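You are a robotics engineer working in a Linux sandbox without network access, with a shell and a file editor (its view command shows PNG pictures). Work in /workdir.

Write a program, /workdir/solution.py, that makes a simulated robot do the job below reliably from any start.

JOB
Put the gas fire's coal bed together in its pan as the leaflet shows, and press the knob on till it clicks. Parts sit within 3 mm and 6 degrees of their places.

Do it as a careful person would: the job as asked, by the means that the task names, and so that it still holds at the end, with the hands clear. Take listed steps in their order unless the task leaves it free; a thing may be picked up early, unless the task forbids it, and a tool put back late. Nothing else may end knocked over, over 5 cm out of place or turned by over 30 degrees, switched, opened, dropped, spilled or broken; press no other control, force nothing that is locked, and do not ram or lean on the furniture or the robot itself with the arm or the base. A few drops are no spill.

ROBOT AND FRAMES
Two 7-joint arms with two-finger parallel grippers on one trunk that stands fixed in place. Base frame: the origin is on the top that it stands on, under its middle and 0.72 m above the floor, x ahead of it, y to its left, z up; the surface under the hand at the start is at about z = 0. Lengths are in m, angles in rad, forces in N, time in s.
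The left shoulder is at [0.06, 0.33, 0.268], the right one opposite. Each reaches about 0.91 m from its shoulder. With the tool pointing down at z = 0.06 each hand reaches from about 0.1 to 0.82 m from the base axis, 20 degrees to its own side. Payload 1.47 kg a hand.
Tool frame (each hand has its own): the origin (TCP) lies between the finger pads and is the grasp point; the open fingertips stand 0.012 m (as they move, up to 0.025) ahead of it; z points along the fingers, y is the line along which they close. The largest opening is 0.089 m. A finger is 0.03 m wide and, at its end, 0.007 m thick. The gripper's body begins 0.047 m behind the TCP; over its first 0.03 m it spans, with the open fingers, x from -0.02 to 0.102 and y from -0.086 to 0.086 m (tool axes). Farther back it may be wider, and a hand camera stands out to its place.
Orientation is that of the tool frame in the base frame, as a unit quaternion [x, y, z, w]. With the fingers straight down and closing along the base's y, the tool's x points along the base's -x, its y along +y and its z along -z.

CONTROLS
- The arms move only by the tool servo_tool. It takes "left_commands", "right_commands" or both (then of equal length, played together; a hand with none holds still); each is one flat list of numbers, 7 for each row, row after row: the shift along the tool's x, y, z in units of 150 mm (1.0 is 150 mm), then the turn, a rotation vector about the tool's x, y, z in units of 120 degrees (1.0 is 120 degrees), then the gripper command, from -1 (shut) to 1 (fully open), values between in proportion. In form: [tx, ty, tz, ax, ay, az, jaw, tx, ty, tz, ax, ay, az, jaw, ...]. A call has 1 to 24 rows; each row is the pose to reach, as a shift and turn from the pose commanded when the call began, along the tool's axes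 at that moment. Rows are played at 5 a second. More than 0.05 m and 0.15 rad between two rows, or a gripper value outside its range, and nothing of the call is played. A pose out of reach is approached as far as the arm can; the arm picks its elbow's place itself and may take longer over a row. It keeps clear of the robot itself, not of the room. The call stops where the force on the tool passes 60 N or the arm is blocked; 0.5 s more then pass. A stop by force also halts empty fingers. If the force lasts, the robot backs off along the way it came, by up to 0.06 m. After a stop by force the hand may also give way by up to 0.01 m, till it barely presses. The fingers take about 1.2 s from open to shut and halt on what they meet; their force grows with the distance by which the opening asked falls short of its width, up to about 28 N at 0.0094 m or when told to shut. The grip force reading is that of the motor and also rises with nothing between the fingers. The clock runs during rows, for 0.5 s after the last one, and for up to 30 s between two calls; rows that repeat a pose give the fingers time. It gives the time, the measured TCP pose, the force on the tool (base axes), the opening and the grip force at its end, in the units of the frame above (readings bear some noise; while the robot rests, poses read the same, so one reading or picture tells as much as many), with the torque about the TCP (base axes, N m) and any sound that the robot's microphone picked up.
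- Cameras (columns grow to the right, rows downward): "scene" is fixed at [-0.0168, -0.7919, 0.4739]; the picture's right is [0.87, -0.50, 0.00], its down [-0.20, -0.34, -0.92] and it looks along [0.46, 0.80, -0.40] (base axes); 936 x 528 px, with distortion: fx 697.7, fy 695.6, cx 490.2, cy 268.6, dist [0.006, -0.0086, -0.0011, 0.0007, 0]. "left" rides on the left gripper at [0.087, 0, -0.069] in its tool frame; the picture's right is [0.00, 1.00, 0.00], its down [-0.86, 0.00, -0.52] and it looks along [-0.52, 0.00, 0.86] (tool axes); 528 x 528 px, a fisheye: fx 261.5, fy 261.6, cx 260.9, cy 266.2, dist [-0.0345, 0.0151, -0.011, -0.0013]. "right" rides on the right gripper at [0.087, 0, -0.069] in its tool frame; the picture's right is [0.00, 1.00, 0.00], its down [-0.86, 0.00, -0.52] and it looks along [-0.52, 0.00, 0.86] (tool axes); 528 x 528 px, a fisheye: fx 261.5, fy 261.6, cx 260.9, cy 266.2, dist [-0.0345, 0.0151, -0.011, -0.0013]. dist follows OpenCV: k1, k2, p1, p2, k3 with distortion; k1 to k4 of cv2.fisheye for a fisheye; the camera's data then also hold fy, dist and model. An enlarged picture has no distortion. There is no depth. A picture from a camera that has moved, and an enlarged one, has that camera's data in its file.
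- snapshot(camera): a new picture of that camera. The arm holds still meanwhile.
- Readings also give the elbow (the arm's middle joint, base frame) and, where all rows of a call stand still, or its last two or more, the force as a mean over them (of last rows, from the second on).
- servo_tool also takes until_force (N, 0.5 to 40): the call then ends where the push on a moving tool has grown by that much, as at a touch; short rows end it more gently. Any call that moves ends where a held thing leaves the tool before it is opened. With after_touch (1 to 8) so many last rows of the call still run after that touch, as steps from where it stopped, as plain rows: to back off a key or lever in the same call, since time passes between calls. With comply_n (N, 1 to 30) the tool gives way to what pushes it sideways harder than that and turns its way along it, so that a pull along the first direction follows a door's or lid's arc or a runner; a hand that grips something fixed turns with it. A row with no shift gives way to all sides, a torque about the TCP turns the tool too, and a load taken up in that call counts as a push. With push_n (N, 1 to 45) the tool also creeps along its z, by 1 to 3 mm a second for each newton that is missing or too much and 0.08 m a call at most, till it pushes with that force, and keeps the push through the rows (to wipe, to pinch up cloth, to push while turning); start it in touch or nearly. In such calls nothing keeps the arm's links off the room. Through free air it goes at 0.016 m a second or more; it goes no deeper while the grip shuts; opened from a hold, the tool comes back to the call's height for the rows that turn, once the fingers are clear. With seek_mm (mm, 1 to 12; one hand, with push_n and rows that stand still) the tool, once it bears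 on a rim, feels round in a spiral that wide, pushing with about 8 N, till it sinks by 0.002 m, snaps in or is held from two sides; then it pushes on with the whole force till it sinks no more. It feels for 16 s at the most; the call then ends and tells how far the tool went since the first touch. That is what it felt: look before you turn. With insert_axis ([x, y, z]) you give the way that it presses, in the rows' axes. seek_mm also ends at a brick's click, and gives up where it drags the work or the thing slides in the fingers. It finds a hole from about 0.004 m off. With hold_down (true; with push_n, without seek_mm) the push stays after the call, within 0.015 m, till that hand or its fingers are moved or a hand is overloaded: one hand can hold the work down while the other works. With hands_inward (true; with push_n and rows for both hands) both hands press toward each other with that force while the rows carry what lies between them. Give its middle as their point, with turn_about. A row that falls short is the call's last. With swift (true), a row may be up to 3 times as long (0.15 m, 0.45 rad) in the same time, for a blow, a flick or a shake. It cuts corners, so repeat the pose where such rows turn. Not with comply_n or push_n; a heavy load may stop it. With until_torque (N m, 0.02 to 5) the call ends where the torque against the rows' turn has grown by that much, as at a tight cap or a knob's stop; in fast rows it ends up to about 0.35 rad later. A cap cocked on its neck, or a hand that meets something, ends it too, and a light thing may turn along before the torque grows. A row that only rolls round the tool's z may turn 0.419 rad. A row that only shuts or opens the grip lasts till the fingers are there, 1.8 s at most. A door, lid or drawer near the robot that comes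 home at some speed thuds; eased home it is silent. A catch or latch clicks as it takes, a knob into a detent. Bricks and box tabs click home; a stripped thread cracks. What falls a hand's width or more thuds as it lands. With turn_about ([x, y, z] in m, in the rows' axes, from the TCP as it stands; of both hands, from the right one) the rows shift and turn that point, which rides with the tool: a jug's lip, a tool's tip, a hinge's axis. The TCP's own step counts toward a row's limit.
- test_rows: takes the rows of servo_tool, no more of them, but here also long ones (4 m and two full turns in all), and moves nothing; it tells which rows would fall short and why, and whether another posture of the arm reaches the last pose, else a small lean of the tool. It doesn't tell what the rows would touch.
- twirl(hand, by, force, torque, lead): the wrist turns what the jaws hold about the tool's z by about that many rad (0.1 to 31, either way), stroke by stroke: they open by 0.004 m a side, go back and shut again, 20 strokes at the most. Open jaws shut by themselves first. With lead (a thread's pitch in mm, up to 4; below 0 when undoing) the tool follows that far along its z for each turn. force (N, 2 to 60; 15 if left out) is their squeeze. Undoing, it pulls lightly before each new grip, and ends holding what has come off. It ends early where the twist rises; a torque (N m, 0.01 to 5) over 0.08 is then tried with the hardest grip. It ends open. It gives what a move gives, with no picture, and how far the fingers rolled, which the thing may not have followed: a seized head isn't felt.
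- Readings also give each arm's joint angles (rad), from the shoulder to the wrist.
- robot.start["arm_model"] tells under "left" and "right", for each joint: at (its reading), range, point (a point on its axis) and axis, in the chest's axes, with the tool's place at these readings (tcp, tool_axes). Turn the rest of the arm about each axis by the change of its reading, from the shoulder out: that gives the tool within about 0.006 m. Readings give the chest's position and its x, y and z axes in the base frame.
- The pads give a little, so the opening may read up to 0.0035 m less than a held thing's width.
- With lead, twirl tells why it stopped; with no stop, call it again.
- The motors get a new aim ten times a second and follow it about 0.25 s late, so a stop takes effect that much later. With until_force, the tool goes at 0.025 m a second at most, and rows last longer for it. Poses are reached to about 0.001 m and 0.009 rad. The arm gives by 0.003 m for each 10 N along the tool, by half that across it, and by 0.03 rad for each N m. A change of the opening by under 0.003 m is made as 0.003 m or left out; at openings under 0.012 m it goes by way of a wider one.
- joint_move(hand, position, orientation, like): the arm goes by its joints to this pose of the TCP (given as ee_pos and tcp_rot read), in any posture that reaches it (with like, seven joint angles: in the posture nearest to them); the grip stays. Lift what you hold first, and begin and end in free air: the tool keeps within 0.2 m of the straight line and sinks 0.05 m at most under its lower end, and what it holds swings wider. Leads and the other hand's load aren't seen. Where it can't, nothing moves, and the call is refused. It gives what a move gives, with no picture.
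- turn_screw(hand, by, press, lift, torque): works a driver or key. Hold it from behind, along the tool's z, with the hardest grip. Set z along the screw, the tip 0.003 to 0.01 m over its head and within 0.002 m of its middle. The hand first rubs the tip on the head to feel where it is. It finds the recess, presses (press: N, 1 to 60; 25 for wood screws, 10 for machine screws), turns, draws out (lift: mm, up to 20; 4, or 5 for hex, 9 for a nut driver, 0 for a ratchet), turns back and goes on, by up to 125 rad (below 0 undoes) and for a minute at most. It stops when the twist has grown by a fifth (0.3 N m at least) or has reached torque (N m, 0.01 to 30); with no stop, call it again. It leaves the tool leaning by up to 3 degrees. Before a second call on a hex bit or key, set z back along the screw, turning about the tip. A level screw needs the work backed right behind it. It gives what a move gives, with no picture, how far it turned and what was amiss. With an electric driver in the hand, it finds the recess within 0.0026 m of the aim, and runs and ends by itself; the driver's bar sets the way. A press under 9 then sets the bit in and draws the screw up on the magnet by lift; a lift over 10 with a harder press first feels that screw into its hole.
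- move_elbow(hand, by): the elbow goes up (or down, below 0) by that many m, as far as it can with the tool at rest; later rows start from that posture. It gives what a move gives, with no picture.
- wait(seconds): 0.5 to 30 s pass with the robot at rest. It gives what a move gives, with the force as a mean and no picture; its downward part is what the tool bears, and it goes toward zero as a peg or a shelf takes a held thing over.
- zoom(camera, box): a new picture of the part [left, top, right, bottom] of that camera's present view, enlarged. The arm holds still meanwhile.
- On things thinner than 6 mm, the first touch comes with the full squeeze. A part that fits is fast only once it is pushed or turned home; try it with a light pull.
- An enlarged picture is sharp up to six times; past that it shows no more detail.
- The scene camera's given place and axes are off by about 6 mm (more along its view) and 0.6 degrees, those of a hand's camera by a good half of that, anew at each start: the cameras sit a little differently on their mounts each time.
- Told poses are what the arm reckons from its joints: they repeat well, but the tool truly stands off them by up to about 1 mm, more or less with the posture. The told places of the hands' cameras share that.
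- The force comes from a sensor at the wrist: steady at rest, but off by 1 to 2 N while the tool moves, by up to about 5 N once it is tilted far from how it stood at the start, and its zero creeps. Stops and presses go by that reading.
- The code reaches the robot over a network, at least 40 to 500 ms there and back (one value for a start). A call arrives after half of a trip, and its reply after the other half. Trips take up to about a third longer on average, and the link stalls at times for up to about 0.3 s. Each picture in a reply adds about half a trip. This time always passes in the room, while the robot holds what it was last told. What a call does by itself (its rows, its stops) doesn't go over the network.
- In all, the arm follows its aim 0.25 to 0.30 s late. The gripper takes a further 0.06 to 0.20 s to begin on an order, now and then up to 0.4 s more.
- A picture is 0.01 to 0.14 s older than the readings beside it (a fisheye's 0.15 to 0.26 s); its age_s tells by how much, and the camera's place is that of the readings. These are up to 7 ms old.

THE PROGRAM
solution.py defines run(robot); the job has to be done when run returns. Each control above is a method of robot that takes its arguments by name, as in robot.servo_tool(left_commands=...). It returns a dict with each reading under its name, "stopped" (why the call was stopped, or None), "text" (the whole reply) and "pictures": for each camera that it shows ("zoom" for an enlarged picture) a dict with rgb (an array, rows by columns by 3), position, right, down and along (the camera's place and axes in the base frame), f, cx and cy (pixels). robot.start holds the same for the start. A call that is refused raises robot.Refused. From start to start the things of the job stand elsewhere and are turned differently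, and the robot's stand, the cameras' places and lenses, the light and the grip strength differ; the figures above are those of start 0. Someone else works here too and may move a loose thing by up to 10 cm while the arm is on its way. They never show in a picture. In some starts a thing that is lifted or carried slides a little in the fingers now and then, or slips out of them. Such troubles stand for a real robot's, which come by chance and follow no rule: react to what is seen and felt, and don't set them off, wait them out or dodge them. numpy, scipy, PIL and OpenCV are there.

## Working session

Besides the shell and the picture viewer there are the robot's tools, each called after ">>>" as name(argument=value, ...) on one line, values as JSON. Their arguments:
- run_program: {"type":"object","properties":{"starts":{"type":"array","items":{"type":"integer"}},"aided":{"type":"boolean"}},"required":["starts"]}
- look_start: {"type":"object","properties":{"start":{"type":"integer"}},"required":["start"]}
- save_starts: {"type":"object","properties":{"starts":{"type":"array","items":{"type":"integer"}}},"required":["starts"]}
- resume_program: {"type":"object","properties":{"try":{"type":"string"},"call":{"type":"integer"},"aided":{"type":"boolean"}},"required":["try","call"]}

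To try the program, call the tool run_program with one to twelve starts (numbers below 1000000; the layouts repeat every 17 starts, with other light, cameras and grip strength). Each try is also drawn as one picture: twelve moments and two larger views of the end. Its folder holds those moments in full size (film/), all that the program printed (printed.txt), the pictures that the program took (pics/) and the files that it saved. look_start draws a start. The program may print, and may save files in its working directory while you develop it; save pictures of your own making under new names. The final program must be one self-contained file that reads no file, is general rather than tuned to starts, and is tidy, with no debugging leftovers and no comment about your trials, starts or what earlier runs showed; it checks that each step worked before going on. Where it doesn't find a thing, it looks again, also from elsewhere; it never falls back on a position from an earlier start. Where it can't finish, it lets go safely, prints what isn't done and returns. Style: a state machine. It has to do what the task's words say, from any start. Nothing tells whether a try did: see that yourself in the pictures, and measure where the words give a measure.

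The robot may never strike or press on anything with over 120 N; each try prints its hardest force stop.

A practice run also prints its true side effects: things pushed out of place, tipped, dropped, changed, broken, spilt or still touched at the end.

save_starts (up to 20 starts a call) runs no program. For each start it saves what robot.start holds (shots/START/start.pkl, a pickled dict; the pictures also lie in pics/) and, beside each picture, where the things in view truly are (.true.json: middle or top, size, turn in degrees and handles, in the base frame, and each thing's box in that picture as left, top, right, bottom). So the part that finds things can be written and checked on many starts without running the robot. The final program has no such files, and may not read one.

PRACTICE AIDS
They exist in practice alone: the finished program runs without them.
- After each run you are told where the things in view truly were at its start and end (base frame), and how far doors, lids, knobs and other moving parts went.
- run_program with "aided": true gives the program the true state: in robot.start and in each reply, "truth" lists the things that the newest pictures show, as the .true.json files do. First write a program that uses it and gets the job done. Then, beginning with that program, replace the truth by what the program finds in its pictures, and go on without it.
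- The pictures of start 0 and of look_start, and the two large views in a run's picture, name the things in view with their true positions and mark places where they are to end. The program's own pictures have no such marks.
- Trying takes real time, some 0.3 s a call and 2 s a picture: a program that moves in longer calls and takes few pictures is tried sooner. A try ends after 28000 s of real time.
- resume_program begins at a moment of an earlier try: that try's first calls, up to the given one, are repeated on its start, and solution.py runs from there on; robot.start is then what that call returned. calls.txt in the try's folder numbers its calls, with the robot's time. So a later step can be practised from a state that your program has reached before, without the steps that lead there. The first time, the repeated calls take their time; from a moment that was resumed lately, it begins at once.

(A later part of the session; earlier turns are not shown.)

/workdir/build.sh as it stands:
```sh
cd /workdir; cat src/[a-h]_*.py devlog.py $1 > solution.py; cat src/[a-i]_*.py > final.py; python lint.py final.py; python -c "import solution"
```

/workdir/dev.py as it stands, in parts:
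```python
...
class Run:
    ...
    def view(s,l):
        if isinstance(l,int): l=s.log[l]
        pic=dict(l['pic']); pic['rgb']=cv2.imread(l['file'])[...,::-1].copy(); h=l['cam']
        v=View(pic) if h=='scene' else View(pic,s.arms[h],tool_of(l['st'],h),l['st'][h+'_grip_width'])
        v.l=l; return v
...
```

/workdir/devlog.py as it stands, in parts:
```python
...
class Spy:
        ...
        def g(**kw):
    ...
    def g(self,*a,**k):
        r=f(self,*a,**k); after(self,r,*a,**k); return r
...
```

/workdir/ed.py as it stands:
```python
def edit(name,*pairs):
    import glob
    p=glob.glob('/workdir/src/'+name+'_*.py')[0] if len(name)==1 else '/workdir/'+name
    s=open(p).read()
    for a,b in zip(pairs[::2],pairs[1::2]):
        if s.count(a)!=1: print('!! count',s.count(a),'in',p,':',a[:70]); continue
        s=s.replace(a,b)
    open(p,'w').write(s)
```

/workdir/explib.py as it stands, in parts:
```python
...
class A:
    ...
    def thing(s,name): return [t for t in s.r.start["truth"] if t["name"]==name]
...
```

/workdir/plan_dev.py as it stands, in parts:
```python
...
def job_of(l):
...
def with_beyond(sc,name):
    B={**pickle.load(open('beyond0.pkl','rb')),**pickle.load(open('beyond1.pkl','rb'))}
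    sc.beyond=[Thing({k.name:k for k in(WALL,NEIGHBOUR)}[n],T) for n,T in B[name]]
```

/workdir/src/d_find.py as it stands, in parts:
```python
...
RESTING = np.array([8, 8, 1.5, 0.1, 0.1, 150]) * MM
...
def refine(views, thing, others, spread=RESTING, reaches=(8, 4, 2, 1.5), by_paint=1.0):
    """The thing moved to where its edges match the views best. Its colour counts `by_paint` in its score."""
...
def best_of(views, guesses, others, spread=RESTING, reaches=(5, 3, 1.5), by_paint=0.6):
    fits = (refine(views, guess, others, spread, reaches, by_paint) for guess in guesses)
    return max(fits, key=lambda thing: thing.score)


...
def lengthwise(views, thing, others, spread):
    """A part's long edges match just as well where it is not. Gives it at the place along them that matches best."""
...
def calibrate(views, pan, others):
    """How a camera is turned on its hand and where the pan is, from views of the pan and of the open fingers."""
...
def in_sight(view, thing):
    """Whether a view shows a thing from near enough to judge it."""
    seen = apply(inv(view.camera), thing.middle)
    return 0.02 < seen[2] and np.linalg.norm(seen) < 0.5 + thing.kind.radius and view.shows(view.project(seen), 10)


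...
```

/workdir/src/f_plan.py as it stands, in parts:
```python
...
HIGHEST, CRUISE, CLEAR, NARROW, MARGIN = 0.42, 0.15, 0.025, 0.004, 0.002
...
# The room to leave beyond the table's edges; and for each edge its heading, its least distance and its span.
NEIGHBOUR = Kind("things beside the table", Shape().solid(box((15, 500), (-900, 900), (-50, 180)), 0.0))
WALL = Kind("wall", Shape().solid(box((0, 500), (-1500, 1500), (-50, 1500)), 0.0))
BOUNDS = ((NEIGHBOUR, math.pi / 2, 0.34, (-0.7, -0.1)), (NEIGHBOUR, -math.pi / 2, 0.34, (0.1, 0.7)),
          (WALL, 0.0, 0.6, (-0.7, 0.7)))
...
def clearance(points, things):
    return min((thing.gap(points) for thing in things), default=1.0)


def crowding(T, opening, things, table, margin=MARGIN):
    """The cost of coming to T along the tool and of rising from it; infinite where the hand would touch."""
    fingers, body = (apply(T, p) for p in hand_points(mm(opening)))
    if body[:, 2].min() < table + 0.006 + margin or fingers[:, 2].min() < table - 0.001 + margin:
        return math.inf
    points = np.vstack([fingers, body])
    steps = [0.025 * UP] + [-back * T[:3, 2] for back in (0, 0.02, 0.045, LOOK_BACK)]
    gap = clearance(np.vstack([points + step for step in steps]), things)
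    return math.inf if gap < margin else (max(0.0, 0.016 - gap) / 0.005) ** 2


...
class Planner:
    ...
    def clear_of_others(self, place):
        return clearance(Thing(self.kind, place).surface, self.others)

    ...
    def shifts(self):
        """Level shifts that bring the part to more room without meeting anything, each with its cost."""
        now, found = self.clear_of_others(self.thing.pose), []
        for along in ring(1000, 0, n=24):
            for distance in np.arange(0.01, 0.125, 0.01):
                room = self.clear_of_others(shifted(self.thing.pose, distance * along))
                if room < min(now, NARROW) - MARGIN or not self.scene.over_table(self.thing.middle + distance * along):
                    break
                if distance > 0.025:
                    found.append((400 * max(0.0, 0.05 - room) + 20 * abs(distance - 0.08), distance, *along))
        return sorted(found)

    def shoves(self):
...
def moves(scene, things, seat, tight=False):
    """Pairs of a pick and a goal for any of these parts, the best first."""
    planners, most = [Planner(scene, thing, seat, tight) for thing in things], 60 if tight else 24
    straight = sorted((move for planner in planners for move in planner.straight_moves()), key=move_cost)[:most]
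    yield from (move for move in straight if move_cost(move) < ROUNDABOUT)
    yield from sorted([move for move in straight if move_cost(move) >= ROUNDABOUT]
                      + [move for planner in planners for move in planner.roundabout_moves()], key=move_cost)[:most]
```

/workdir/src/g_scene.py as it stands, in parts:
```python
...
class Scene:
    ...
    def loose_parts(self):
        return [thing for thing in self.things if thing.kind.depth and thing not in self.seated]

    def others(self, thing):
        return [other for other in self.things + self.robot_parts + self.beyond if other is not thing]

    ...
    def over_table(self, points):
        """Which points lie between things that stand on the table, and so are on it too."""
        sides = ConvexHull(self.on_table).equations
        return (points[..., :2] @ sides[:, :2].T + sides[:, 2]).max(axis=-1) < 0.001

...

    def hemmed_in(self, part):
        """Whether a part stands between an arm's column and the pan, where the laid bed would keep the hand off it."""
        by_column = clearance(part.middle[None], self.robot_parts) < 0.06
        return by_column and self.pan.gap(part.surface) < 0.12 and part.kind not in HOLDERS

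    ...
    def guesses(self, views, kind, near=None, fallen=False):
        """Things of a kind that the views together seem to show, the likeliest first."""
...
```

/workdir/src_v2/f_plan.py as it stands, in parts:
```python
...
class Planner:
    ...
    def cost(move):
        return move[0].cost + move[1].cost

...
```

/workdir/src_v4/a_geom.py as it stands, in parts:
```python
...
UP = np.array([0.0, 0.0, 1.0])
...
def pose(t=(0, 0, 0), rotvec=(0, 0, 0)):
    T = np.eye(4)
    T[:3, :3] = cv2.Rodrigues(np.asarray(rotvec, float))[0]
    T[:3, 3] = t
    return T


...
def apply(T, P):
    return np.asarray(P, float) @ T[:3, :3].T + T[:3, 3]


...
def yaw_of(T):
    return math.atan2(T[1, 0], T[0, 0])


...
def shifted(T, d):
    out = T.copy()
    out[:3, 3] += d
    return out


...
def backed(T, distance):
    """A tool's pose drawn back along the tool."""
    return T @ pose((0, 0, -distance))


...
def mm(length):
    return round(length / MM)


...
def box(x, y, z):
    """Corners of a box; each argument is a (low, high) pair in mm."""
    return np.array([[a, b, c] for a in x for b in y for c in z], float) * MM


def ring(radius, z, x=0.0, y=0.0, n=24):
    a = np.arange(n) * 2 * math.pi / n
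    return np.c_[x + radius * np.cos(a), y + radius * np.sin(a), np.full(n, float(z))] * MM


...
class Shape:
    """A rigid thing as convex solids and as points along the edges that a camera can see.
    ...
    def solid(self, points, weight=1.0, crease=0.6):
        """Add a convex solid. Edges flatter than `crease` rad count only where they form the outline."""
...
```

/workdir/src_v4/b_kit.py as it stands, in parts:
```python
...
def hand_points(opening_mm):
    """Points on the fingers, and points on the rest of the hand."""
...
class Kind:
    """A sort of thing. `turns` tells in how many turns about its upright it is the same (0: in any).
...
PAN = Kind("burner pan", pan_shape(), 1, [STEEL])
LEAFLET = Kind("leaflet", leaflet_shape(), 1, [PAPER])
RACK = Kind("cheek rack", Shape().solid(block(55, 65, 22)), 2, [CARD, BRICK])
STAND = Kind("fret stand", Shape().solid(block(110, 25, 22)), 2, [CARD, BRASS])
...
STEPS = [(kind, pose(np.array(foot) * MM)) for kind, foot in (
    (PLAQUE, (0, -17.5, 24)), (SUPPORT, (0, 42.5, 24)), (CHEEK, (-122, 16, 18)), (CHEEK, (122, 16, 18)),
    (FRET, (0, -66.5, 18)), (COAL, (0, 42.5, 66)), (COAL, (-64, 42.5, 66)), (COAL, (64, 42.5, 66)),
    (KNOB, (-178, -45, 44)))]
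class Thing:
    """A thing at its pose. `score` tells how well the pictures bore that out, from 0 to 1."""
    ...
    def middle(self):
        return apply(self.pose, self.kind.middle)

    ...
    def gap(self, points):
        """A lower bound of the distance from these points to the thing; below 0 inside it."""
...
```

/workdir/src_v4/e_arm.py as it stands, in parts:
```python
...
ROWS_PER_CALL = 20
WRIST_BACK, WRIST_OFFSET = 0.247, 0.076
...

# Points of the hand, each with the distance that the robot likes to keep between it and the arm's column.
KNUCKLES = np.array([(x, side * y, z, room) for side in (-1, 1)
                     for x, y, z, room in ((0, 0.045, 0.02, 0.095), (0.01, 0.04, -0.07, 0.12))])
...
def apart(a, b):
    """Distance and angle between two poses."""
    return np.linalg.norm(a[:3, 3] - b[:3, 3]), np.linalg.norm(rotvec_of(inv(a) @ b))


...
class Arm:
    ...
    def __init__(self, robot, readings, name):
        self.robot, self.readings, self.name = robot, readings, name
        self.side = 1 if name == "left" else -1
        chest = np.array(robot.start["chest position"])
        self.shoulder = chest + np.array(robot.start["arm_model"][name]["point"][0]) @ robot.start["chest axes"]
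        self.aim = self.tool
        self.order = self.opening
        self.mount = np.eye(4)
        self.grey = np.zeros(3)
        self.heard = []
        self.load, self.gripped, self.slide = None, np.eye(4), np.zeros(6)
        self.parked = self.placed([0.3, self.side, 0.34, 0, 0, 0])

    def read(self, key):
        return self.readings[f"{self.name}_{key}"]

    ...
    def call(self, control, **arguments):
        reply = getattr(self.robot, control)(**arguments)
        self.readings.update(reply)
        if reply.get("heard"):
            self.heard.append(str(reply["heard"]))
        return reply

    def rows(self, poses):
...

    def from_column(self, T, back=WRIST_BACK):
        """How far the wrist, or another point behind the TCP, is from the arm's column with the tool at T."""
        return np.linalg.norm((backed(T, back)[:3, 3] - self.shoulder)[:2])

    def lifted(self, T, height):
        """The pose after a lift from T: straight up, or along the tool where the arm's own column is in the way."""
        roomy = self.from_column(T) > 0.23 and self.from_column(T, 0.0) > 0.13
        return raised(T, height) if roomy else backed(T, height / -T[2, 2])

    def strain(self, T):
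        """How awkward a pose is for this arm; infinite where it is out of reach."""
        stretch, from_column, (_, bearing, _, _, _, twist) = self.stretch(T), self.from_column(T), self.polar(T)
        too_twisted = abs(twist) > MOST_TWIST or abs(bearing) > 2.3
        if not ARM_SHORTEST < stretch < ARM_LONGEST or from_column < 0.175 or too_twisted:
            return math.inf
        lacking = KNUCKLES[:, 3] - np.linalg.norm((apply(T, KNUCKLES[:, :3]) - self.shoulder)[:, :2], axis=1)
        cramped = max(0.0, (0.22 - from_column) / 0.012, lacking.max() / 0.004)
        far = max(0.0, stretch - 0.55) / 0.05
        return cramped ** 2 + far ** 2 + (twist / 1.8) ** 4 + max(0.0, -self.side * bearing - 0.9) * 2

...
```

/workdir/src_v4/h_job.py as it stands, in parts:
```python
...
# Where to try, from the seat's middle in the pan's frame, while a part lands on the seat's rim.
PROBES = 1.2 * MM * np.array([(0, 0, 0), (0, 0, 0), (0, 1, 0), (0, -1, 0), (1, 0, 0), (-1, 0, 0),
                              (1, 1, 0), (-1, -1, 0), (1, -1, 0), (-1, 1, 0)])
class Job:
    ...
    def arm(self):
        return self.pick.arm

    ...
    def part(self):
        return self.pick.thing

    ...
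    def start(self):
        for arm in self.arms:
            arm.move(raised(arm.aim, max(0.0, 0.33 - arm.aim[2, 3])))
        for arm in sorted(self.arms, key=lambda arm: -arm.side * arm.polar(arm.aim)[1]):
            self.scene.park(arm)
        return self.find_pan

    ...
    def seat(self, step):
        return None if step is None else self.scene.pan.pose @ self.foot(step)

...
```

```bash
cd /workdir && python - <<'EOF'
from ed import edit
edit('f','''NEIGHBOUR = Kind("things beside the table", Shape().solid(box((15, 500), (-900, 900), (-50, 180)), 0.0))
WALL = Kind("wall", Shape().solid(box((0, 500), (-1500, 1500), (-50, 1500)), 0.0))
''','''NEIGHBOUR = Kind("things beside the table", Shape().solid(box((45, 500), (-900, 900), (-50, 180)), 0.0)
                 .solid(box((120, 500), (-900, 900), (0, 275)), 0.0))
WALL = Kind("wall", Shape().solid(box((-3, 500), (-1500, 1500), (-50, 1500)), 0.0))
''','''def crowding(T, opening, things, table, margin=MARGIN):
    """The cost of coming to T along the tool and of rising from it; infinite where the hand would touch."""
    fingers, body = (apply(T, p) for p in hand_points(mm(opening)))
    if body[:, 2].min() < table + 0.006 + margin or fingers[:, 2].min() < table - 0.001 + margin:
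        return math.inf
''','''def wrist_touches(T, things):
    """Whether the wrist's motors, which may hang to any side of a leaning tool, can meet one of the things."""
    lean = math.hypot(*T[:2, 2])
    return lean > 0.5 and clearance(apply(T, ring(125 * lean, -mm(WRIST_BACK))), things) < 0.04 * lean


def crowding(T, opening, things, table, margin=MARGIN):
    """The cost of coming to T along the tool and of rising from it; infinite where the hand would touch."""
    fingers, body = (apply(T, p) for p in hand_points(mm(opening)))
    if min(body[:, 2].min() - 0.006, fingers[:, 2].min() + 0.001) < table + margin or wrist_touches(T, things):
        return math.inf
''','''        """Level shifts that bring the part to more room without meeting anything, each with its cost."""
        now, found = self.clear_of_others(self.thing.pose), []
        for along in ring(1000, 0, n=24):
            for distance in np.arange(0.01, 0.125, 0.01):
                room = self.clear_of_others(shifted(self.thing.pose, distance * along))
                if room < min(now, NARROW) - MARGIN or not self.scene.over_table(self.thing.middle + distance * along):
                    break
                if distance > 0.025:
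                    found.append((400 * max(0.0, 0.05 - room) + 20 * abs(distance - 0.08), distance, *along))
        return sorted(found)
''','''        """Level shifts of the part that meet nothing, each with a cost: the best end in the open, off the robot."""
        now, found = self.clear_of_others(self.thing.pose), []
        for along in ring(1000, 0, n=24):
            for distance in np.arange(0.01, 0.125, 0.01):
                moved = Thing(self.kind, shifted(self.thing.pose, distance * along))
                room = self.clear_of_others(moved.pose)
                if room < min(now, NARROW) - MARGIN or not self.scene.over_table(moved.middle):
                    break
                cramped = max(0.0, 0.05 - room) + max(0.0, 0.26 - self.scene.from_robot(moved.middle))
                if distance > 0.025:
                    found.append((400 * cramped + 20 * abs(distance - 0.08), distance, *along))
        return sorted(found)
''')
edit('g','''    def hemmed_in(self, part):
        """Whether a part stands between an arm's column and the pan, where the laid bed would keep the hand off it."""
        by_column = clearance(part.middle[None], self.robot_parts) < 0.06
''','''    def from_robot(self, point):
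        return min(np.linalg.norm((point - part.middle)[:2]) for part in self.robot_parts)

    def hemmed_in(self, part):
        """Whether a part stands between an arm's column and the pan, where the laid bed would keep the hand off it."""
        by_column = clearance(part.middle[None], self.robot_parts) < 0.06
''')
edit('e','''        chest = np.array(robot.start["chest position"])
        self.shoulder = chest + np.array(robot.start["arm_model"][name]["point"][0]) @ robot.start["chest axes"]
''','''        firsts = np.array([robot.start["arm_model"][each]["point"][0] for each in ("left", "right")])
        self.shoulders = robot.start["chest position"] + firsts @ robot.start["chest axes"]
        self.shoulder = self.shoulders[int(name == "right")]
''','''        """How far the wrist, or another point behind the TCP, is from the arm's column with the tool at T."""
        return np.linalg.norm((backed(T, back)[:3, 3] - self.shoulder)[:2])
''','''        """How far points of the tool at T are from the nearer one of the arms' columns."""
        return np.linalg.norm((apply(T, points)[..., None, :] - self.shoulders)[..., :2], axis=-1).min(axis=-1)
''','def from_column(self, T, back=WRIST_BACK):','def from_column(self, T, points=-WRIST_BACK * UP):',
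'''or along the tool where the arm's own column is in the way."""
        roomy = self.from_column(T) > 0.23 and self.from_column(T, 0.0) > 0.13''','''or along the tool where an arm's column is in the way."""
        roomy = self.from_column(T) > 0.23 and self.from_column(T, np.zeros(3)) > 0.13''',
'''KNUCKLES[:, 3] - np.linalg.norm((apply(T, KNUCKLES[:, :3]) - self.shoulder)[:, :2], axis=1)''','''KNUCKLES[:, 3] - self.from_column(T, KNUCKLES[:, :3])''',
"keep between it and the arm's column.","keep between it and an arm's column.")
edit('h','(0, 0, 0), (0, 1, 0), (0, -1, 0),','(0, 0, 0), (0, -1, 0), (0, 1, 0),')
EOF
grep -n "from_column" src/*.py; sed -n 1,200p src/c_view.py
```

```text
src/e_arm.py:159:    def from_column(self, T, points=-WRIST_BACK * UP):
src/e_arm.py:165:        roomy = self.from_column(T) > 0.23 and self.from_column(T, np.zeros(3)) > 0.13
src/e_arm.py:170:        stretch, from_column, (_, bearing, _, _, _, twist) = self.stretch(T), self.from_column(T), self.polar(T)
src/e_arm.py:172:        if not ARM_SHORTEST < stretch < ARM_LONGEST or from_column < 0.175 or too_twisted:
src/e_arm.py:174:        lacking = KNUCKLES[:, 3] - self.from_column(T, KNUCKLES[:, :3])
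src/e_arm.py:175:        cramped = max(0.0, (0.22 - from_column) / 0.012, lacking.max() / 0.004)


# ---------------------------------------------------------------- pictures

CHROMA_GAIN = 2.2
GRIPPER_PATCH = np.s_[460:500, 200:320]


class View:
    """One picture with its camera. `told` is the camera's pose as the robot reports it."""

    def __init__(self, picture, arm, tool, opening):
        self.arm, self.tool, self.opening = arm, tool, opening
        self.rgb = picture["rgb"]
        self.height, self.width = self.rgb.shape[:2]
        axes = np.array([picture["right"], picture["down"], picture["along"]], float).T
        self.told = pose(picture["position"], Rotation.from_matrix(axes).as_rotvec())
        self.f = np.array([picture["f"], picture.get("fy", picture["f"])], float)
        self.centre = np.array([picture["cx"], picture["cy"]], float)
        self.model, self.dist = picture.get("model"), picture.get("dist")
        log = np.log(cv2.GaussianBlur(self.rgb.astype(np.float32), (0, 0), 0.8) + 16.0)
        r, g, b = cv2.split(log)
        chroma = [cv2.GaussianBlur(c, (0, 0), 0.8) * CHROMA_GAIN for c in ((r - b) / 2.45, (2 * g - r - b) / 4.24)]
        self.colour = cv2.merge([(r + g + b) / 3] + chroma)
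        if self.model == "fisheye":
            arm.grey = np.median(self.colour[GRIPPER_PATCH].reshape(-1, 3), axis=0)
        self.colour -= arm.grey

    @property
    def camera(self):
        return self.told @ self.arm.mount

    def project(self, P):
        """Pixels of points given in the camera's frame."""
        x, y, z = P[..., 0], P[..., 1], P[..., 2]
        k = self.dist
        if self.model == "fisheye":
            r = np.hypot(x, y) + 1e-12
            angle = np.arctan2(r, z)
            s = np.minimum(angle, 1.3) ** 2
            scale = angle * (1 + s * (k[0] + s * (k[1] + s * (k[2] + s * k[3])))) / r
            u, v = x * scale, y * scale
        else:
            z = np.maximum(z, 1e-3)
            u, v = x / z, y / z
            if self.model == "radial":
                s = np.minimum(u * u + v * v, 2.0)
                scale = 1 + s * (k[0] + s * (k[1] + s * k[4]))
                u, v = (u * scale + 2 * k[2] * u * v + k[3] * (s + 2 * u * u),
                        v * scale + k[2] * (s + 2 * v * v) + 2 * k[3] * u * v)
        return np.stack([u, v], axis=-1) * self.f + self.centre

    def shows(self, uv, margin=3.0):
        ok = ((uv > margin) & (uv < np.array([self.width, self.height]) - 1 - margin)).all(axis=-1)
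        if self.model == "fisheye":
            ok &= np.linalg.norm(uv - self.centre, axis=-1) < 266 - margin
        return ok

    def sample(self, uv, image=None):
        uv = uv.astype(np.float32)
        image = self.colour if image is None else image
        return cv2.remap(image, uv[..., 0], uv[..., 1], cv2.INTER_LINEAR, borderMode=cv2.BORDER_REPLICATE)


def visible_edges(view, shape, relative, screens=()):
    """Edge rows of a shape that the view shows, and whether each is part of the outline.

    `relative` takes the shape's frame to the camera's; screens are (shape, relative) of things in the way."""
    eye = inv(relative)[:3, 3]
    e = shape.edges
    sight = unit(eye - e[:, :3])
    a, b = (e[:, 6:9] * sight).sum(1), (e[:, 9:12] * sight).sum(1)
    outline = (a > 0) != (b > 0)
    keep = outline | ((a > 0.04) & (b > 0.04) & (e[:, 12] == 0))
    keep &= np.abs((e[:, 3:6] * sight).sum(1)) < 0.985
    seen = apply(relative, e[:, :3])
    keep &= (seen[:, 2] > 0.01) & view.shows(view.project(seen))
    index = np.flatnonzero(keep)
    index = index[~shape.hides(eye, e[index, :3] + 0.7 * MM * sight[index], -0.05 * MM)]
    for other, other_relative in screens:
        back = inv(other_relative)
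        towards = apply(back @ relative, e[index, :3] + 2.5 * MM * sight[index])
        index = index[~other.hides(back[:3, 3], towards, 0.8 * MM)]
    return e[index], outline[index]


def edge_pixels(view, edges, relative):
    """Pixel, unit normal in the picture and pixels per metre of each edge point."""
    seen = apply(relative, edges[:, :3])
    uv = view.project(seen)
    along = unit(view.project(seen + 0.2 * MM * edges[:, 3:6] @ relative[:3, :3].T) - uv)
    depth = np.linalg.norm(seen, axis=1) if view.model == "fisheye" else seen[:, 2]
    return uv, np.c_[-along[:, 1], along[:, 0]], view.f[0] / depth


def edge_peaks(view, uv, normal, reach, pitch, merge, count=3):
    """The strongest colour steps across each edge point: offsets in pixels and strengths.

    Each is read on five lines, as many pixels apart as `pitch` says, of which `merge` makes one."""
    half = int(np.clip(math.ceil(reach), 3, 60)) + 1
    steps = np.arange(-half, half + 1.0)
    along = np.c_[normal[:, 1], -normal[:, 0]] * pitch[:, None]
    line = uv[:, None] + steps[None, :, None] * normal[:, None]
    profile = merge([view.sample(line + i * along[:, None]) for i in range(-2, 3)], axis=0)
    strength = np.linalg.norm(profile[:, 2:] - profile[:, :-2], axis=2) / 2
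    left, mid, right = strength[:, :-2], strength[:, 1:-1], strength[:, 2:]
    peak = np.where((mid > left) & (mid >= right), mid, 0.0)
    offset = steps[2:-2] + 0.5 * (left - right) / np.minimum(left - 2 * mid + right, -1e-6)
    best = np.argsort(-peak, axis=1)[:, :count]
    return np.take_along_axis(offset, best, 1), np.take_along_axis(peak, best, 1)


class Sighting:
    """A shape in one view. `relative(x)` gives its pose in the camera's frame for the unknowns x."""

    def __init__(self, view, shape, relative, screens=(), weight=1.0):
        self.view, self.shape, self.relative, self.screens, self.weight = view, shape, relative, screens, weight

    def measure(self, x, reach):
        relative = self.relative(x)
        self.edges, self.outline = visible_edges(self.view, self.shape, relative, self.screens)
        if len(self.edges):
            self.uv, self.normal, self.scale = edge_pixels(self.view, self.edges, relative)
            reach, pitch = reach * self.scale.max() + 2, np.maximum(1.5, 0.5 * self.shape.spacing * self.scale)
            merge = np.max if self.shape.pitted else np.mean
            self.offsets, self.strength = edge_peaks(self.view, self.uv, self.normal, reach, pitch, merge)

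    def moved(self, x):
        """How far each edge point has gone across its edge since it was measured, in pixels."""
        uv = self.view.project(apply(self.relative(x), self.edges[:, :3]))
        return ((uv - self.uv) * self.normal).sum(1)

    def match(self, x, slack):
        """Gap (m) to the best colour step for each edge point, and the trust in it."""
        gaps = (self.offsets - self.moved(x)[:, None]) / self.scale[:, None]
        slack = np.hypot(slack, 0.7 / self.scale)[:, None]
        clear = self.strength ** 2 / (self.strength ** 2 + 0.018 ** 2)
        trust = clear * np.exp(-0.5 * (gaps / slack) ** 2)
        best = np.argmax(trust * np.sqrt(self.strength), axis=1)[:, None]
        return np.take_along_axis(gaps, best, 1)[:, 0], np.take_along_axis(trust, best, 1)[:, 0]

    def support(self, x):
        """The share of the edges that the picture bears out; the outline and its worst direction count most."""
        trust = self.match(x, 0.6 * MM)[1] * (1.15 if self.shape.shiny else 1.0)
        weight = self.edges[:, 13] * np.where(self.outline, 1.0, 0.4)
        angles = np.arange(12) * math.pi / 12
        facing = (self.normal @ [np.cos(angles), np.sin(angles)]) ** 6 * weight[:, None]
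        overall = trust @ weight / weight.sum()
        return math.sqrt(overall * ((trust @ facing + overall) / (facing.sum(axis=0) + 1)).min())


class Fit:
    """Least squares over edge matches, from coarse to fine. The unknowns start at 0 with the given spreads."""

    def __init__(self, sightings, spread, reaches=(6, 3, 1.5), start=None):
        spread = np.asarray(spread, float)
        self.x = np.zeros(len(spread)) if start is None else np.array(start, float)
        self.spread = spread
        for reach in np.array(reaches) * MM:
            for s in sightings:
                s.measure(self.x, reach)
            seen = [s for s in sightings if len(s.edges)]
            slopes = [self.slope(s) for s in seen]
            for slack in (0.6 * reach, 0.45 * reach, 0.3 * reach, 0.3 * reach):
                self.step(seen, slopes, slack)
        self.score = sum(s.support(self.x) * s.edges[:, 13].sum() for s in seen)
        self.score /= sum(s.edges[:, 13].sum() for s in seen) + 1e-9

    def slope(self, s):
        base = s.moved(self.x)
        return np.stack([s.moved(self.x + 1e-5 * d) - base for d in np.eye(len(self.x))], 1) / 1e-5 / s.scale[:, None]

    def step(self, seen, slopes, slack):
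        H, g = np.diag(self.spread ** -2.0), -self.x / self.spread ** 2
        for s, J in zip(seen, slopes):
            gap, trust = s.match(self.x, slack)
            w = s.weight * trust * s.edges[:, 13] / ((0.8 * MM) ** 2 + (1.5 / s.scale) ** 2)
            H = H + J.T @ (J * w[:, None])
            g = g + J.T @ (w * gap)
        self.x = self.x + np.linalg.solve(H, g)
        self.spread_left = np.sqrt(np.diag(np.linalg.inv(H)))
```

```bash
cd /workdir && python - <<'EOF'
from ed import edit
edit('d','''def borne_out(views''','''def round_about(views, thing, others):
    """The best match of a thing that stands on the table, sought on all sides of where it seems to be."""
    for radius in (40, 20, 10):
        starts = [Thing(thing.kind, shifted(thing.pose, step)) for step in ring(radius, 0, n=6)]
        thing = best_of(views, [thing] + starts, others, RESTING * (2, 2, 1, 1, 1, 1), (12, 6, 3, 1.5), 1.0)
    return thing


def borne_out(views''')
EOF
cat > t51.py <<'EOF'
from plan_dev import *
import time
ds=sorted(glob.glob('runs/037*')+glob.glob('runs/038*')+glob.glob('runs/030*'))[int(sys.argv[1])::2]
for d in ds:
    R=Run(d); ls=[l for l in R.log if l['tag']=='find_pan'][:6]; l=[l for l in R.log if l['tag']=='calibrate'][0]
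    job,sc,_=job_of(l); sc.things=[sc.pan]; sc.ground=None
    for h in R.arms: R.arms[h].mount=l['mounts'][h]
    tr=[t for x in R.log for t in x['truth'] if t['name']=='gas fire leaflet'][0]
    err=lambda t:'%.2f %4.1f/%4.1f'%(t.score,1000*np.linalg.norm(t.middle[:2]-tr['centre'][:2]),math.degrees(yaw_of(t.pose))-tr['yaw'])
    vs=[R.view(x) for x in ls]; g=sc.guesses(vs,LEAFLET); t=time.time()
    p=[round_about([v for v in vs if in_sight(v,x)],x,[sc.pan]) for x in g[:3]]; t=time.time()-t
    l2=[l for l in R.log if l['tag'] not in('find_pan','calibrate')][0]
    for h in R.arms: R.arms[h].mount=l2['mounts'][h]
    vs+=[R.view(x) for x in R.log if x['tag']=='calibrate']; f=round_about([v for v in vs if in_sight(v,p[0])],p[0],[sc.pan])
    print(int(d.split('start')[1])%17,d[5:],err(g[0]),'->',' | '.join(err(x) for x in p),'final',err(f),'%.1fs'%t,flush=True)
EOF
(python t51.py 0 > b1.txt 2>&1 & python t51.py 1 > b2.txt 2>&1; wait); cat b1.txt b2.txt | sort -n
```

```text
0 030_start153 0.65  0.6/ 0.5 -> 0.66  0.6/ 0.5 | 0.66  0.6/ 0.5 | 0.26 28.7/-9.2 final 0.66  0.8/ 0.5 1.5s
0 038_start170 0.69  0.8/ 0.9 -> 0.68  0.8/ 0.9 | 0.34 109.0/ 0.8 | 0.29 32.2/-8.5 final 0.74  1.9/ 0.5 1.2s
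1 037_start154 0.76  0.3/ 1.0 -> 0.76  0.3/ 1.0 | 0.76  0.3/ 1.0 | 0.31 144.0/87.6 final 0.76  0.9/ 0.5 1.5s
1 038_start171 0.84  1.6/ 0.7 -> 0.84  1.6/ 0.7 | 0.34 144.7/87.2 | 0.34 34.3/178.1 final 0.75  1.8/ 0.4 1.8s
2 037_start155 0.68  2.3/ 0.5 -> 0.68  2.3/ 0.5 | 0.30 829.9/-83.7 | 0.29 915.3/18.7 final 0.50  3.0/ 0.2 1.3s
2 038_start172 0.63  0.6/ 0.4 -> 0.63  0.6/ 0.4 | 0.49  3.8/ 0.4 | 0.41 844.9/187.0 final 0.76  0.7/ 0.4 1.1s
3 037_start156 0.56  2.3/-0.5 -> 0.56  2.5/-0.6 | 0.52  5.7/-1.0 | 0.31 93.5/156.7 final 0.79  1.8/-0.3 2.3s
3 038_start173 0.54  4.1/-0.5 -> 0.55  4.0/-0.5 | 0.77  1.8/ 0.2 | 0.55  4.1/-0.5 final 0.56  0.6/-0.4 0.9s
4 037_start157 0.34 16.7/-4.1 -> 0.56  4.0/ 0.4 | 0.35 130.8/96.6 | 0.33 26.8/-9.6 final 0.81  1.4/ 0.6 1.2s
4 038_start174 0.39 27.7/-1.3 -> 0.88  0.6/ 0.8 | 0.88  0.6/ 0.8 | 0.33 46.7/124.6 final 0.83  1.5/ 0.5 1.1s
5 037_start158 0.46  2.3/ 0.5 -> 0.46  2.2/ 0.4 | 0.46 828.8/270.5 | 0.34 854.2/270.4 final 0.69  1.3/ 0.4 1.1s
5 038_start175 0.72  1.6/ 0.3 -> 0.72  1.6/ 0.3 | 0.36 813.9/270.5 | 0.37 831.6/270.3 final 0.59  1.4/ 0.3 1.0s
6 037_start159 0.56  0.6/-0.5 -> 0.59  2.2/-1.2 | 0.45 26.3/151.6 | 0.53 19.4/-0.1 final 0.77  0.6/-0.6 1.3s
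6 038_start176 0.84  1.7/-0.5 -> 0.84  1.7/-0.5 | 0.45 25.9/150.6 | 0.32 870.0/25.2 final 0.79  0.5/-0.6 1.3s
7 037_start160 0.60  2.6/ 0.6 -> 0.60  2.7/ 0.6 | 0.59  2.5/ 0.6 | 0.39 31.8/231.1 final 0.72  1.5/ 0.0 1.8s
7 038_start177 0.54  1.4/ 0.2 -> 0.54  1.4/ 0.2 | 0.54  1.3/ 0.2 | 0.54  1.4/ 0.2 final 0.76  2.1/ 0.0 1.2s
8 037_start161 0.66  0.4/ 0.4 -> 0.66  0.4/ 0.4 | 0.52 112.1/ 0.4 | 0.66  0.4/ 0.4 final 0.76  1.3/ 0.4 1.2s
8 038_start178 0.55  1.4/-0.1 -> 0.56  1.5/-0.2 | 0.55  1.4/-0.1 | 0.55  1.5/-0.2 final 0.84  0.7/-0.4 1.2s
9 030_start162 0.76  2.6/ 0.4 -> 0.76  2.6/ 0.4 | 0.76  2.6/ 0.4 | 0.26 1011.6/ 2.5 final 0.72  2.1/ 0.4 1.4s
9 038_start179 0.81  2.7/ 0.4 -> 0.81  2.7/ 0.4 | 0.81  2.7/ 0.4 final 0.76  1.3/ 0.5 0.8s
10 030_start163 0.71  0.5/-0.0 -> 0.71  0.4/ 0.0 | 0.29 29.1/-5.3 final 0.81  0.6/-0.1 1.0s
10 037_start163 0.71  0.5/ 0.0 -> 0.71  0.4/ 0.0 | 0.31 25.6/-4.5 final 0.77  0.8/-0.0 0.8s
11 037_start164 0.61  6.9/-0.2 -> 0.78  2.2/ 0.3 | 0.61  8.0/-0.1 | 0.32 158.6/88.6 final 0.70  1.5/-0.2 1.2s
12 030_start165 0.67  2.4/ 0.3 -> 0.67  2.4/ 0.3 | 0.33 40.0/ 0.1 | 0.31 1249.0/ 3.6 final 0.73  2.6/ 0.0 1.1s
13 030_start149 0.70  1.8/-0.0 -> 0.70  1.8/-0.0 | 0.32 216.2/157.0 | 0.35 149.7/161.7 final 0.61  0.9/-0.0 1.3s
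13 030_start166 0.59  2.0/-0.1 -> 0.59  2.0/-0.1 | 0.59  2.0/-0.1 | 0.59  2.0/-0.1 final 0.72  1.4/ 0.1 2.0s
14 037_start167 0.52  3.4/-0.8 -> 0.52  3.5/-0.9 | 0.38 40.7/-1.2 final 0.75  1.1/ 0.1 0.7s
15 037_start168 0.58  2.1/ 0.3 -> 0.58  2.1/ 0.2 | 0.62  0.8/-0.3 | 0.36 973.8/57.9 final 0.78  0.8/-0.3 1.0s
```

```bash
cd /workdir && for d in runs/02[5-9]_* runs/03[078]_*; do echo $d $(grep "guesses burner pan" $d/dev.txt | sed -n 7p | cut -c25-150); done | grep "(" | awk '{print $1,$2,$3,$4,$5,$7,$8,$9,$10}' | tr -d '[(,])' | awk '{d=sqrt(($3-$7)^2+($4-$8)^2); printf "%s %.2f %.2f d=%d ratio %.2f\n",$1,$2,$6,d,$6/$2}' | sort -k6 -r | head -24
```

```text
runs/038_start174 0.82 0.76 d=60 ratio 0.93
runs/026_start140 0.81 0.75 d=60 ratio 0.93
runs/025_start140 0.80 0.74 d=60 ratio 0.92
runs/037_start157 0.83 0.75 d=60 ratio 0.90
runs/026_start137 0.76 0.64 d=60 ratio 0.84
runs/027_start148 0.78 0.65 d=56 ratio 0.83
runs/027_start150 0.69 0.56 d=1 ratio 0.81
runs/038_start172 0.81 0.65 d=60 ratio 0.80
runs/025_start143 0.89 0.71 d=59 ratio 0.80
runs/025_start141 0.82 0.66 d=60 ratio 0.80
runs/038_start178 0.91 0.72 d=14 ratio 0.79
runs/038_start175 0.83 0.65 d=60 ratio 0.78
runs/037_start168 0.87 0.68 d=15 ratio 0.78
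runs/037_start160 0.89 0.69 d=60 ratio 0.78
runs/037_start155 0.81 0.63 d=59 ratio 0.78
runs/037_start154 0.78 0.61 d=60 ratio 0.78
runs/030_start162 0.73 0.57 d=60 ratio 0.78
runs/037_start158 0.86 0.66 d=60 ratio 0.77
runs/030_start166 0.74 0.57 d=61 ratio 0.77
runs/026_start143 0.88 0.68 d=60 ratio 0.77
runs/025_start146 0.79 0.61 d=16 ratio 0.77
runs/038_start177 0.91 0.68 d=60 ratio 0.75
runs/030_start165 0.74 0.55 d=16 ratio 0.74
runs/025_start144 0.85 0.63 d=60 ratio 0.74grep: runs/028_start149/dev.txt: No such file or directory
```

```bash
cd /workdir && cat > t52.py <<'EOF'
from plan_dev import *
ds=sorted(glob.glob('runs/037*')+glob.glob('runs/038*')+glob.glob('runs/030*'))[int(sys.argv[1])::2]
for d in ds:
    R=Run(d); ls=[l for l in R.log if l['tag']=='calibrate'][:3]; l=ls[0]
    job,sc,_=job_of(l)
    for h in R.arms: R.arms[h].mount=l['mounts'][h]
    vs=[R.view(x) for x in ls]; o=sc.others(sc.pan); out=[]; c0,p0=calibrate(vs,sc.pan,o)
    for sh in ((0,0,0),(0.06,0,0),(0,0.015,0),(0,-0.015,0)):
        p=refine(vs,Thing(PAN,sc.pan.pose@pose(sh)),o,by_paint=0.6); q=lengthwise(vs,round_about(vs,p,o),o,RESTING); c,r=calibrate(vs,q,o)
        out.append('%.2f>%.2f>%.2f %.1fmm %.1fmrad'%(p.score,q.score,r.score,1000*apart(r.pose,p0.pose)[0],1000*apart(c,c0)[1]))
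    print(int(d.split('start')[1])%17,d[5:],'%.2f'%p0.score,' | '.join(out),flush=True)
EOF
(python t52.py 0 > b1.txt 2>&1 & python t52.py 1 > b2.txt 2>&1; wait); cat b1.txt b2.txt | sort -n
```

```text
0 030_start153 0.78 0.57>0.57>0.78 0.0mm 0.0mrad | 0.22>0.57>0.78 0.0mm 0.0mrad | 0.28>0.57>0.78 0.0mm 0.0mrad | 0.37>0.57>0.78 0.0mm 0.0mrad
0 038_start170 0.83 0.48>0.49>0.83 0.0mm 0.0mrad | 0.22>0.48>0.83 0.0mm 0.0mrad | 0.28>0.49>0.83 0.0mm 0.0mrad | 0.35>0.48>0.83 0.0mm 0.0mrad
1 037_start154 0.81 0.77>0.77>0.81 0.0mm 0.1mrad | 0.26>0.77>0.81 0.0mm 0.1mrad | 0.35>0.77>0.81 0.0mm 0.1mrad | 0.38>0.77>0.81 0.0mm 0.1mrad
1 038_start171 0.82 0.79>0.79>0.82 0.0mm 0.0mrad | 0.26>0.79>0.82 0.0mm 0.0mrad | 0.34>0.79>0.82 0.0mm 0.0mrad | 0.41>0.79>0.82 0.0mm 0.0mrad
2 037_start155 0.81 0.63>0.63>0.81 0.0mm 0.0mrad | 0.26>0.64>0.81 0.0mm 0.0mrad | 0.28>0.63>0.81 0.0mm 0.0mrad | 0.35>0.63>0.81 0.0mm 0.0mrad
2 038_start172 0.82 0.35>0.44>0.50 21.8mm 10.2mrad | 0.18>0.42>0.50 21.8mm 10.2mrad | 0.22>0.44>0.50 21.8mm 10.2mrad | 0.28>0.38>0.63 16.0mm 3.1mrad
3 037_start156 0.82 0.81>0.81>0.82 0.0mm 0.0mrad | 0.22>0.81>0.82 0.0mm 0.0mrad | 0.31>0.81>0.82 0.0mm 0.0mrad | 0.46>0.81>0.82 0.0mm 0.0mrad
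3 038_start173 0.81 0.83>0.83>0.81 0.0mm 0.1mrad | 0.21>0.83>0.81 0.0mm 0.1mrad | 0.36>0.83>0.81 0.0mm 0.1mrad | 0.36>0.83>0.81 0.0mm 0.1mrad
4 037_start157 0.80 0.70>0.70>0.80 0.0mm 0.1mrad | 0.27>0.70>0.80 0.0mm 0.1mrad | 0.27>0.70>0.80 0.0mm 0.0mrad | 0.34>0.70>0.80 0.0mm 0.1mrad
4 038_start174 0.80 0.85>0.85>0.80 0.0mm 0.1mrad | 0.26>0.85>0.80 0.0mm 0.1mrad | 0.27>0.85>0.80 0.0mm 0.1mrad | 0.40>0.85>0.80 0.0mm 0.1mrad
5 037_start158 0.79 0.71>0.71>0.79 0.0mm 0.0mrad | 0.23>0.71>0.79 0.0mm 0.1mrad | 0.30>0.71>0.79 0.0mm 0.0mrad | 0.39>0.71>0.79 0.0mm 0.0mrad
5 038_start175 0.80 0.52>0.52>0.80 0.0mm 0.0mrad | 0.22>0.52>0.80 0.0mm 0.0mrad | 0.24>0.52>0.80 0.0mm 0.0mrad | 0.32>0.52>0.80 0.0mm 0.0mrad
6 037_start159 0.83 0.61>0.61>0.83 0.0mm 0.1mrad | 0.22>0.61>0.83 0.0mm 0.1mrad | 0.31>0.61>0.83 0.0mm 0.1mrad | 0.37>0.61>0.83 0.0mm 0.1mrad
6 038_start176 0.80 0.79>0.79>0.80 0.0mm 0.0mrad | 0.29>0.79>0.80 0.0mm 0.0mrad | 0.33>0.79>0.80 0.0mm 0.0mrad | 0.44>0.79>0.80 0.0mm 0.0mrad
7 037_start160 0.82 0.79>0.79>0.82 0.0mm 0.0mrad | 0.20>0.79>0.82 0.0mm 0.0mrad | 0.35>0.79>0.82 0.0mm 0.0mrad | 0.40>0.79>0.82 0.0mm 0.0mrad
7 038_start177 0.84 0.63>0.63>0.84 0.0mm 0.0mrad | 0.26>0.63>0.84 0.0mm 0.0mrad | 0.29>0.63>0.84 0.0mm 0.0mrad | 0.36>0.63>0.84 0.0mm 0.0mrad
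8 037_start161 0.75 0.77>0.77>0.75 0.0mm 0.0mrad | 0.24>0.77>0.75 0.0mm 0.0mrad | 0.30>0.77>0.75 0.0mm 0.0mrad | 0.40>0.77>0.75 0.0mm 0.1mrad
8 038_start178 0.81 0.64>0.64>0.81 0.0mm 0.0mrad | 0.30>0.64>0.81 0.0mm 0.0mrad | 0.31>0.64>0.81 0.0mm 0.0mrad | 0.40>0.64>0.81 0.0mm 0.1mrad
9 030_start162 0.74 0.71>0.71>0.74 0.0mm 0.2mrad | 0.24>0.71>0.74 0.0mm 0.2mrad | 0.27>0.71>0.74 0.0mm 0.2mrad | 0.33>0.71>0.74 0.0mm 0.2mrad
9 038_start179 0.79 0.81>0.81>0.79 0.0mm 0.1mrad | 0.26>0.81>0.79 0.0mm 0.0mrad | 0.30>0.81>0.79 0.0mm 0.1mrad | 0.41>0.81>0.79 0.0mm 0.1mrad
10 030_start163 0.81 0.56>0.56>0.81 0.0mm 0.1mrad | 0.22>0.56>0.81 0.0mm 0.1mrad | 0.28>0.56>0.81 0.0mm 0.1mrad | 0.41>0.56>0.81 0.0mm 0.1mrad
10 037_start163 0.80 0.54>0.54>0.80 0.0mm 0.1mrad | 0.21>0.54>0.80 0.0mm 0.1mrad | 0.25>0.54>0.80 0.0mm 0.1mrad | 0.41>0.54>0.80 0.0mm 0.1mrad
11 037_start164 0.81 0.18>0.46>0.81 0.0mm 0.0mrad | 0.19>0.39>0.81 0.0mm 0.0mrad | 0.22>0.46>0.81 0.0mm 0.0mrad | 0.24>0.46>0.81 0.0mm 0.0mrad
12 030_start165 0.82 0.53>0.52>0.82 0.0mm 0.2mrad | 0.19>0.52>0.82 0.0mm 0.2mrad | 0.20>0.52>0.82 0.0mm 0.2mrad | 0.28>0.52>0.82 0.0mm 0.2mrad
13 030_start149 0.81 0.68>0.68>0.81 0.0mm 0.2mrad | 0.23>0.68>0.81 0.0mm 0.2mrad | 0.27>0.68>0.81 0.0mm 0.2mrad | 0.39>0.68>0.81 0.0mm 0.2mrad
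13 030_start166 0.80 0.36>0.40>0.62 15.5mm 0.8mrad | 0.21>0.37>0.80 0.0mm 0.3mrad | 0.17>0.40>0.62 15.5mm 0.8mrad | 0.30>0.40>0.62 15.5mm 0.8mrad
14 037_start167 0.79 0.38>0.38>0.79 0.0mm 0.0mrad | 0.17>0.38>0.79 0.0mm 0.0mrad | 0.27>0.38>0.79 0.0mm 0.0mrad | 0.35>0.38>0.79 0.0mm 0.0mrad
15 037_start168 0.81 0.42>0.43>0.81 0.0mm 0.0mrad | 0.22>0.41>0.81 0.0mm 0.0mrad | 0.21>0.43>0.81 0.0mm 0.0mrad | 0.25>0.41>0.81 0.0mm 0.0mrad
```

```bash
cd /workdir && python - <<'EOF'
from ed import edit
edit('g','''        """From 0 to 1: how far the top round a thing looks like the top that the pan stands on."""
        if self.ground is None or not thing.kind.depth and thing.kind not in (RACK, STAND):
            return 1.0
        if self.pan.gap(thing.middle[None]) < thing.kind.radius + 0.05:
            return 1.0
''','''        """From 0 to 1: how surely a thing is on the pan's table, by being near the pan or by the top round it."""
        if thing.kind is PAN or self.pan.gap(thing.middle[None]) < thing.kind.radius + 0.05:
            return 1.0
        if self.ground is None:
            return 0.0
''','''(10, 6, 3, 1.5) if fallen else (6, 3, 1.5))
''','''(10, 6, 3, 1.5) if fallen else (6, 3, 1.5))
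                if kind is LEAFLET:
                    thing = round_about(showing, thing, self.others(None))
''','''            self.ruled_out.append(guess)
        return None
''','''            if not large:
                self.ruled_out.append(guess)
        return None
''','''        correction, pan = calibrate(views, self.pan, self.others(self.pan))
''','''        steps = np.vstack([np.zeros(3), ring(15, 0, n=4), ring(60, 0, n=4)])
        fits = [calibrate(views, Thing(PAN, self.pan.pose @ pose(step)), self.others(self.pan)) for step in steps]
        correction, pan = max(fits, key=lambda fit: fit[1].score)
''')
edit('h','''            leaflet.pose = refine([v for v in self.views if in_sight(v, leaflet)] or self.views, leaflet, []).pose
''','''            showing = [view for view in self.views if in_sight(view, leaflet)]
            leaflet.pose = round_about(showing or self.views, leaflet, [scene.pan]).pose
''')
edit('e','''        """Go through the poses. Tells whether the last one was reached."""
        for first in range(0, len(poses), ROWS_PER_CALL):
            chunk = poses[first:first + ROWS_PER_CALL]
            reply = self.call("servo_tool", **self.rows(chunk), **options)
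''','''        """Go through the poses. Tells whether the last one was reached. After a bump the arm always feels its way."""
        if self.bumped and not options:
            options = {"until_force": 15}
        for first in range(0, len(poses), ROWS_PER_CALL):
            chunk = poses[first:first + ROWS_PER_CALL]
            reply = self.call("servo_tool", **self.rows(chunk), **options)
            self.bumped |= any(word in (reply["stopped"] or "") for word in ("limit", "blocked"))
''','''        self.heard = []
''','''        self.heard, self.bumped = [], False
''')
EOF
cat runs/*/dev.txt | grep STOPPED | sed -E 's/.*hand\): //; s/[0-9]+/N/g' | cut -c1-50 | sort | uniq -c
sh build.sh; cat > t53.py <<'EOF'
import sys
from plan_dev import *
if len(sys.argv)>2:
    for f in sorted(glob.glob('/workdir/src_v4/[e-h]_*.py')): exec(compile(open(f).read(),f,'exec'),sys.modules['plan_dev'].__dict__)
    from plan_dev import *
seen={}
for d in sorted(glob.glob('runs/037*')+glob.glob('runs/030*')+glob.glob('runs/02[67]*'))[::-1]: seen.setdefault(int(d.split('start')[1])%17,d)
for lay,d in sorted(seen.items())[int(sys.argv[1])::2]:
    R=Run(d); l=[l for l in R.log if l['tag'].startswith('approach')][0]
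    job,sc,_=job_of(l); out=[]
    for a in job.arms: a.aim=a.parked
    if len(sys.argv)<3 and not d.startswith('runs/02'): with_beyond(sc,d[5:])
    for step,(k,foot) in enumerate(STEPS):
        m=next(iter(moves(sc,[t for t in sc.loose_parts() if t.kind is k],job.seat(step))),None)
        if not m: out.append('NONE'); continue
        p,g=m; out.append('%s%.0f+%.0f%s'%(p.arm.name[0],p.cost,g.cost,'' if g.way=='seat' else g.way)); p.thing.pose=g.place if g.way=='seat' else job.seat(step); sc.seated.append(p.thing)
    print(lay,' '.join(out),flush=True)
EOF
(python t53.py 0 > b1.txt 2>&1 & python t53.py 1 > b2.txt 2>&1; wait); cat b1.txt b2.txt | sort -n > new.txt; (python t53.py 0 old > b1.txt 2>&1 & python t53.py 1 old > b2.txt 2>&1; wait); cat b1.txt b2.txt | sort -n > old.txt; cat new.txt; diff old.txt new.txt
```

```text
      4 it sank and bears again, or is held from two sides
      1 the arm was blocked (forearm on something outside)
      2 the arm was blocked (hand on something outside); t
     18 the force on the tool changed by as much as was as
     16 the force on the tool passed its limit at N N (the
     15 the held thing left the tool; the commanded pose i
0 l2+5 l1+2 r2+4 r2+1 r1+1 l0+4 r0+5 l1+4 l3+1
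1 l2+5 l1+2 l3+1 NONE l1+0 l0+4 l0+4 r1+4 l3+1
2 l0+4 l1+1 r2+1 r2+1 r2+1 r0+4 l1+4 r0+4 l2+1
3 l1+5 l3+1 r4+2 r4+1 r1+1 r0+4 r0+4 r1+4 r3+2
4 l0+5 l1+2 l3+1 r2+1 l1+1 l1+4 l2+5 r1+4 l2+1
5 l2+5 l1+2 r2+1 r2+1 r2+0 r0+4 r0+4 r0+4 r0+1
6 l2+5 l3+1 r2+1 r2+1 r2+1 r0+4 r0+4 r0+4 l2+1
7 l0+4 l1+1 r4+1 r4+1 r2+1 r0+4 r0+4 r0+4 l0+1
8 l0+4 l1+1 r3+1 r4+1 r1+1 r0+4 r0+4 l2+4 l2+1
9 l5+5 l2+2 l3+1 r3+1 l1+0 l0+4 l0+4 l0+4 l5+1
10 l0+5 l1+2 l3+1 r2+1 l1+1 l1+4 l1+5 r0+5 l3+1
11 l0+5 l1+2 l4+1 r4+1 l2+0 r0+4 l0+4 r0+5 l4+1
12 l6+5 l1+2 l5+1 r4+1 l1+1 l0+4 l1+4 l0+4 l4+1
13 l0+5 l1+2 l4+1 r3+1 l1+0 l0+4 l0+4 r0+4 l15+1
14 l0+4 l1+1 r2+1 r2+1 r1+0 r0+4 r1+4 r1+4 l0+1
15 l0+4 l1+1 r2+1 r2+1 r1+1 l0+4 r0+4 r0+4 l4+1
16 l0+5 l1+2 l3+1 l3+1 l1+1 l0+4 l0+4 l0+4 l3+1
2,4c2,4
< 1 l2+5 l1+2 l3+1 l4+1 l1+0 l0+4 l0+4 r1+4 l3+1
< 2 l0+4 l1+1 r2+1 r2+1 r2+1 r0+4 l1+4 r0+4 r1+2
< 3 l1+5 l3+1 r4+2 r4+1 r1+1 r0+4 r0+4 r1+4 r1+2
---
> 1 l2+5 l1+2 l3+1 NONE l1+0 l0+4 l0+4 r1+4 l3+1
> 2 l0+4 l1+1 r2+1 r2+1 r2+1 r0+4 l1+4 r0+4 l2+1
> 3 l1+5 l3+1 r4+2 r4+1 r1+1 r0+4 r0+4 r1+4 r3+2
7c7
< 6 l2+5 l3+1 r2+1 r2+1 r2+1 r0+4 r0+4 r0+4 r1+1
---
> 6 l2+5 l3+1 r2+1 r2+1 r2+1 r0+4 r0+4 r0+4 l2+1
9c9
< 8 l0+4 l1+1 r3+1 r4+1 r1+1 r0+4 r0+4 l2+4 r1+1
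---
> 8 l0+4 l1+1 r3+1 r4+1 r1+1 r0+4 r0+4 l2+4 l2+1
12,13c12,13
< 11 l0+5 l1+2 l4+1 l4+1 l2+0 r0+4 l0+4 r0+5 r3+2
< 12 l6+5 l1+2 l4+1 l4+1 l1+1 l0+4 l1+4 l0+4 l4+1
---
> 11 l0+5 l1+2 l4+1 r4+1 l2+0 r0+4 l0+4 r0+5 l4+1
> 12 l6+5 l1+2 l5+1 r4+1 l1+1 l0+4 l1+4 l0+4 l4+1
16c16
< 15 l0+4 l1+1 r2+1 r2+1 r1+1 l0+4 r0+4 r0+4 r1+1
---
> 15 l0+4 l1+1 r2+1 r2+1 r1+1 l0+4 r0+4 r0+4 l4+1
```

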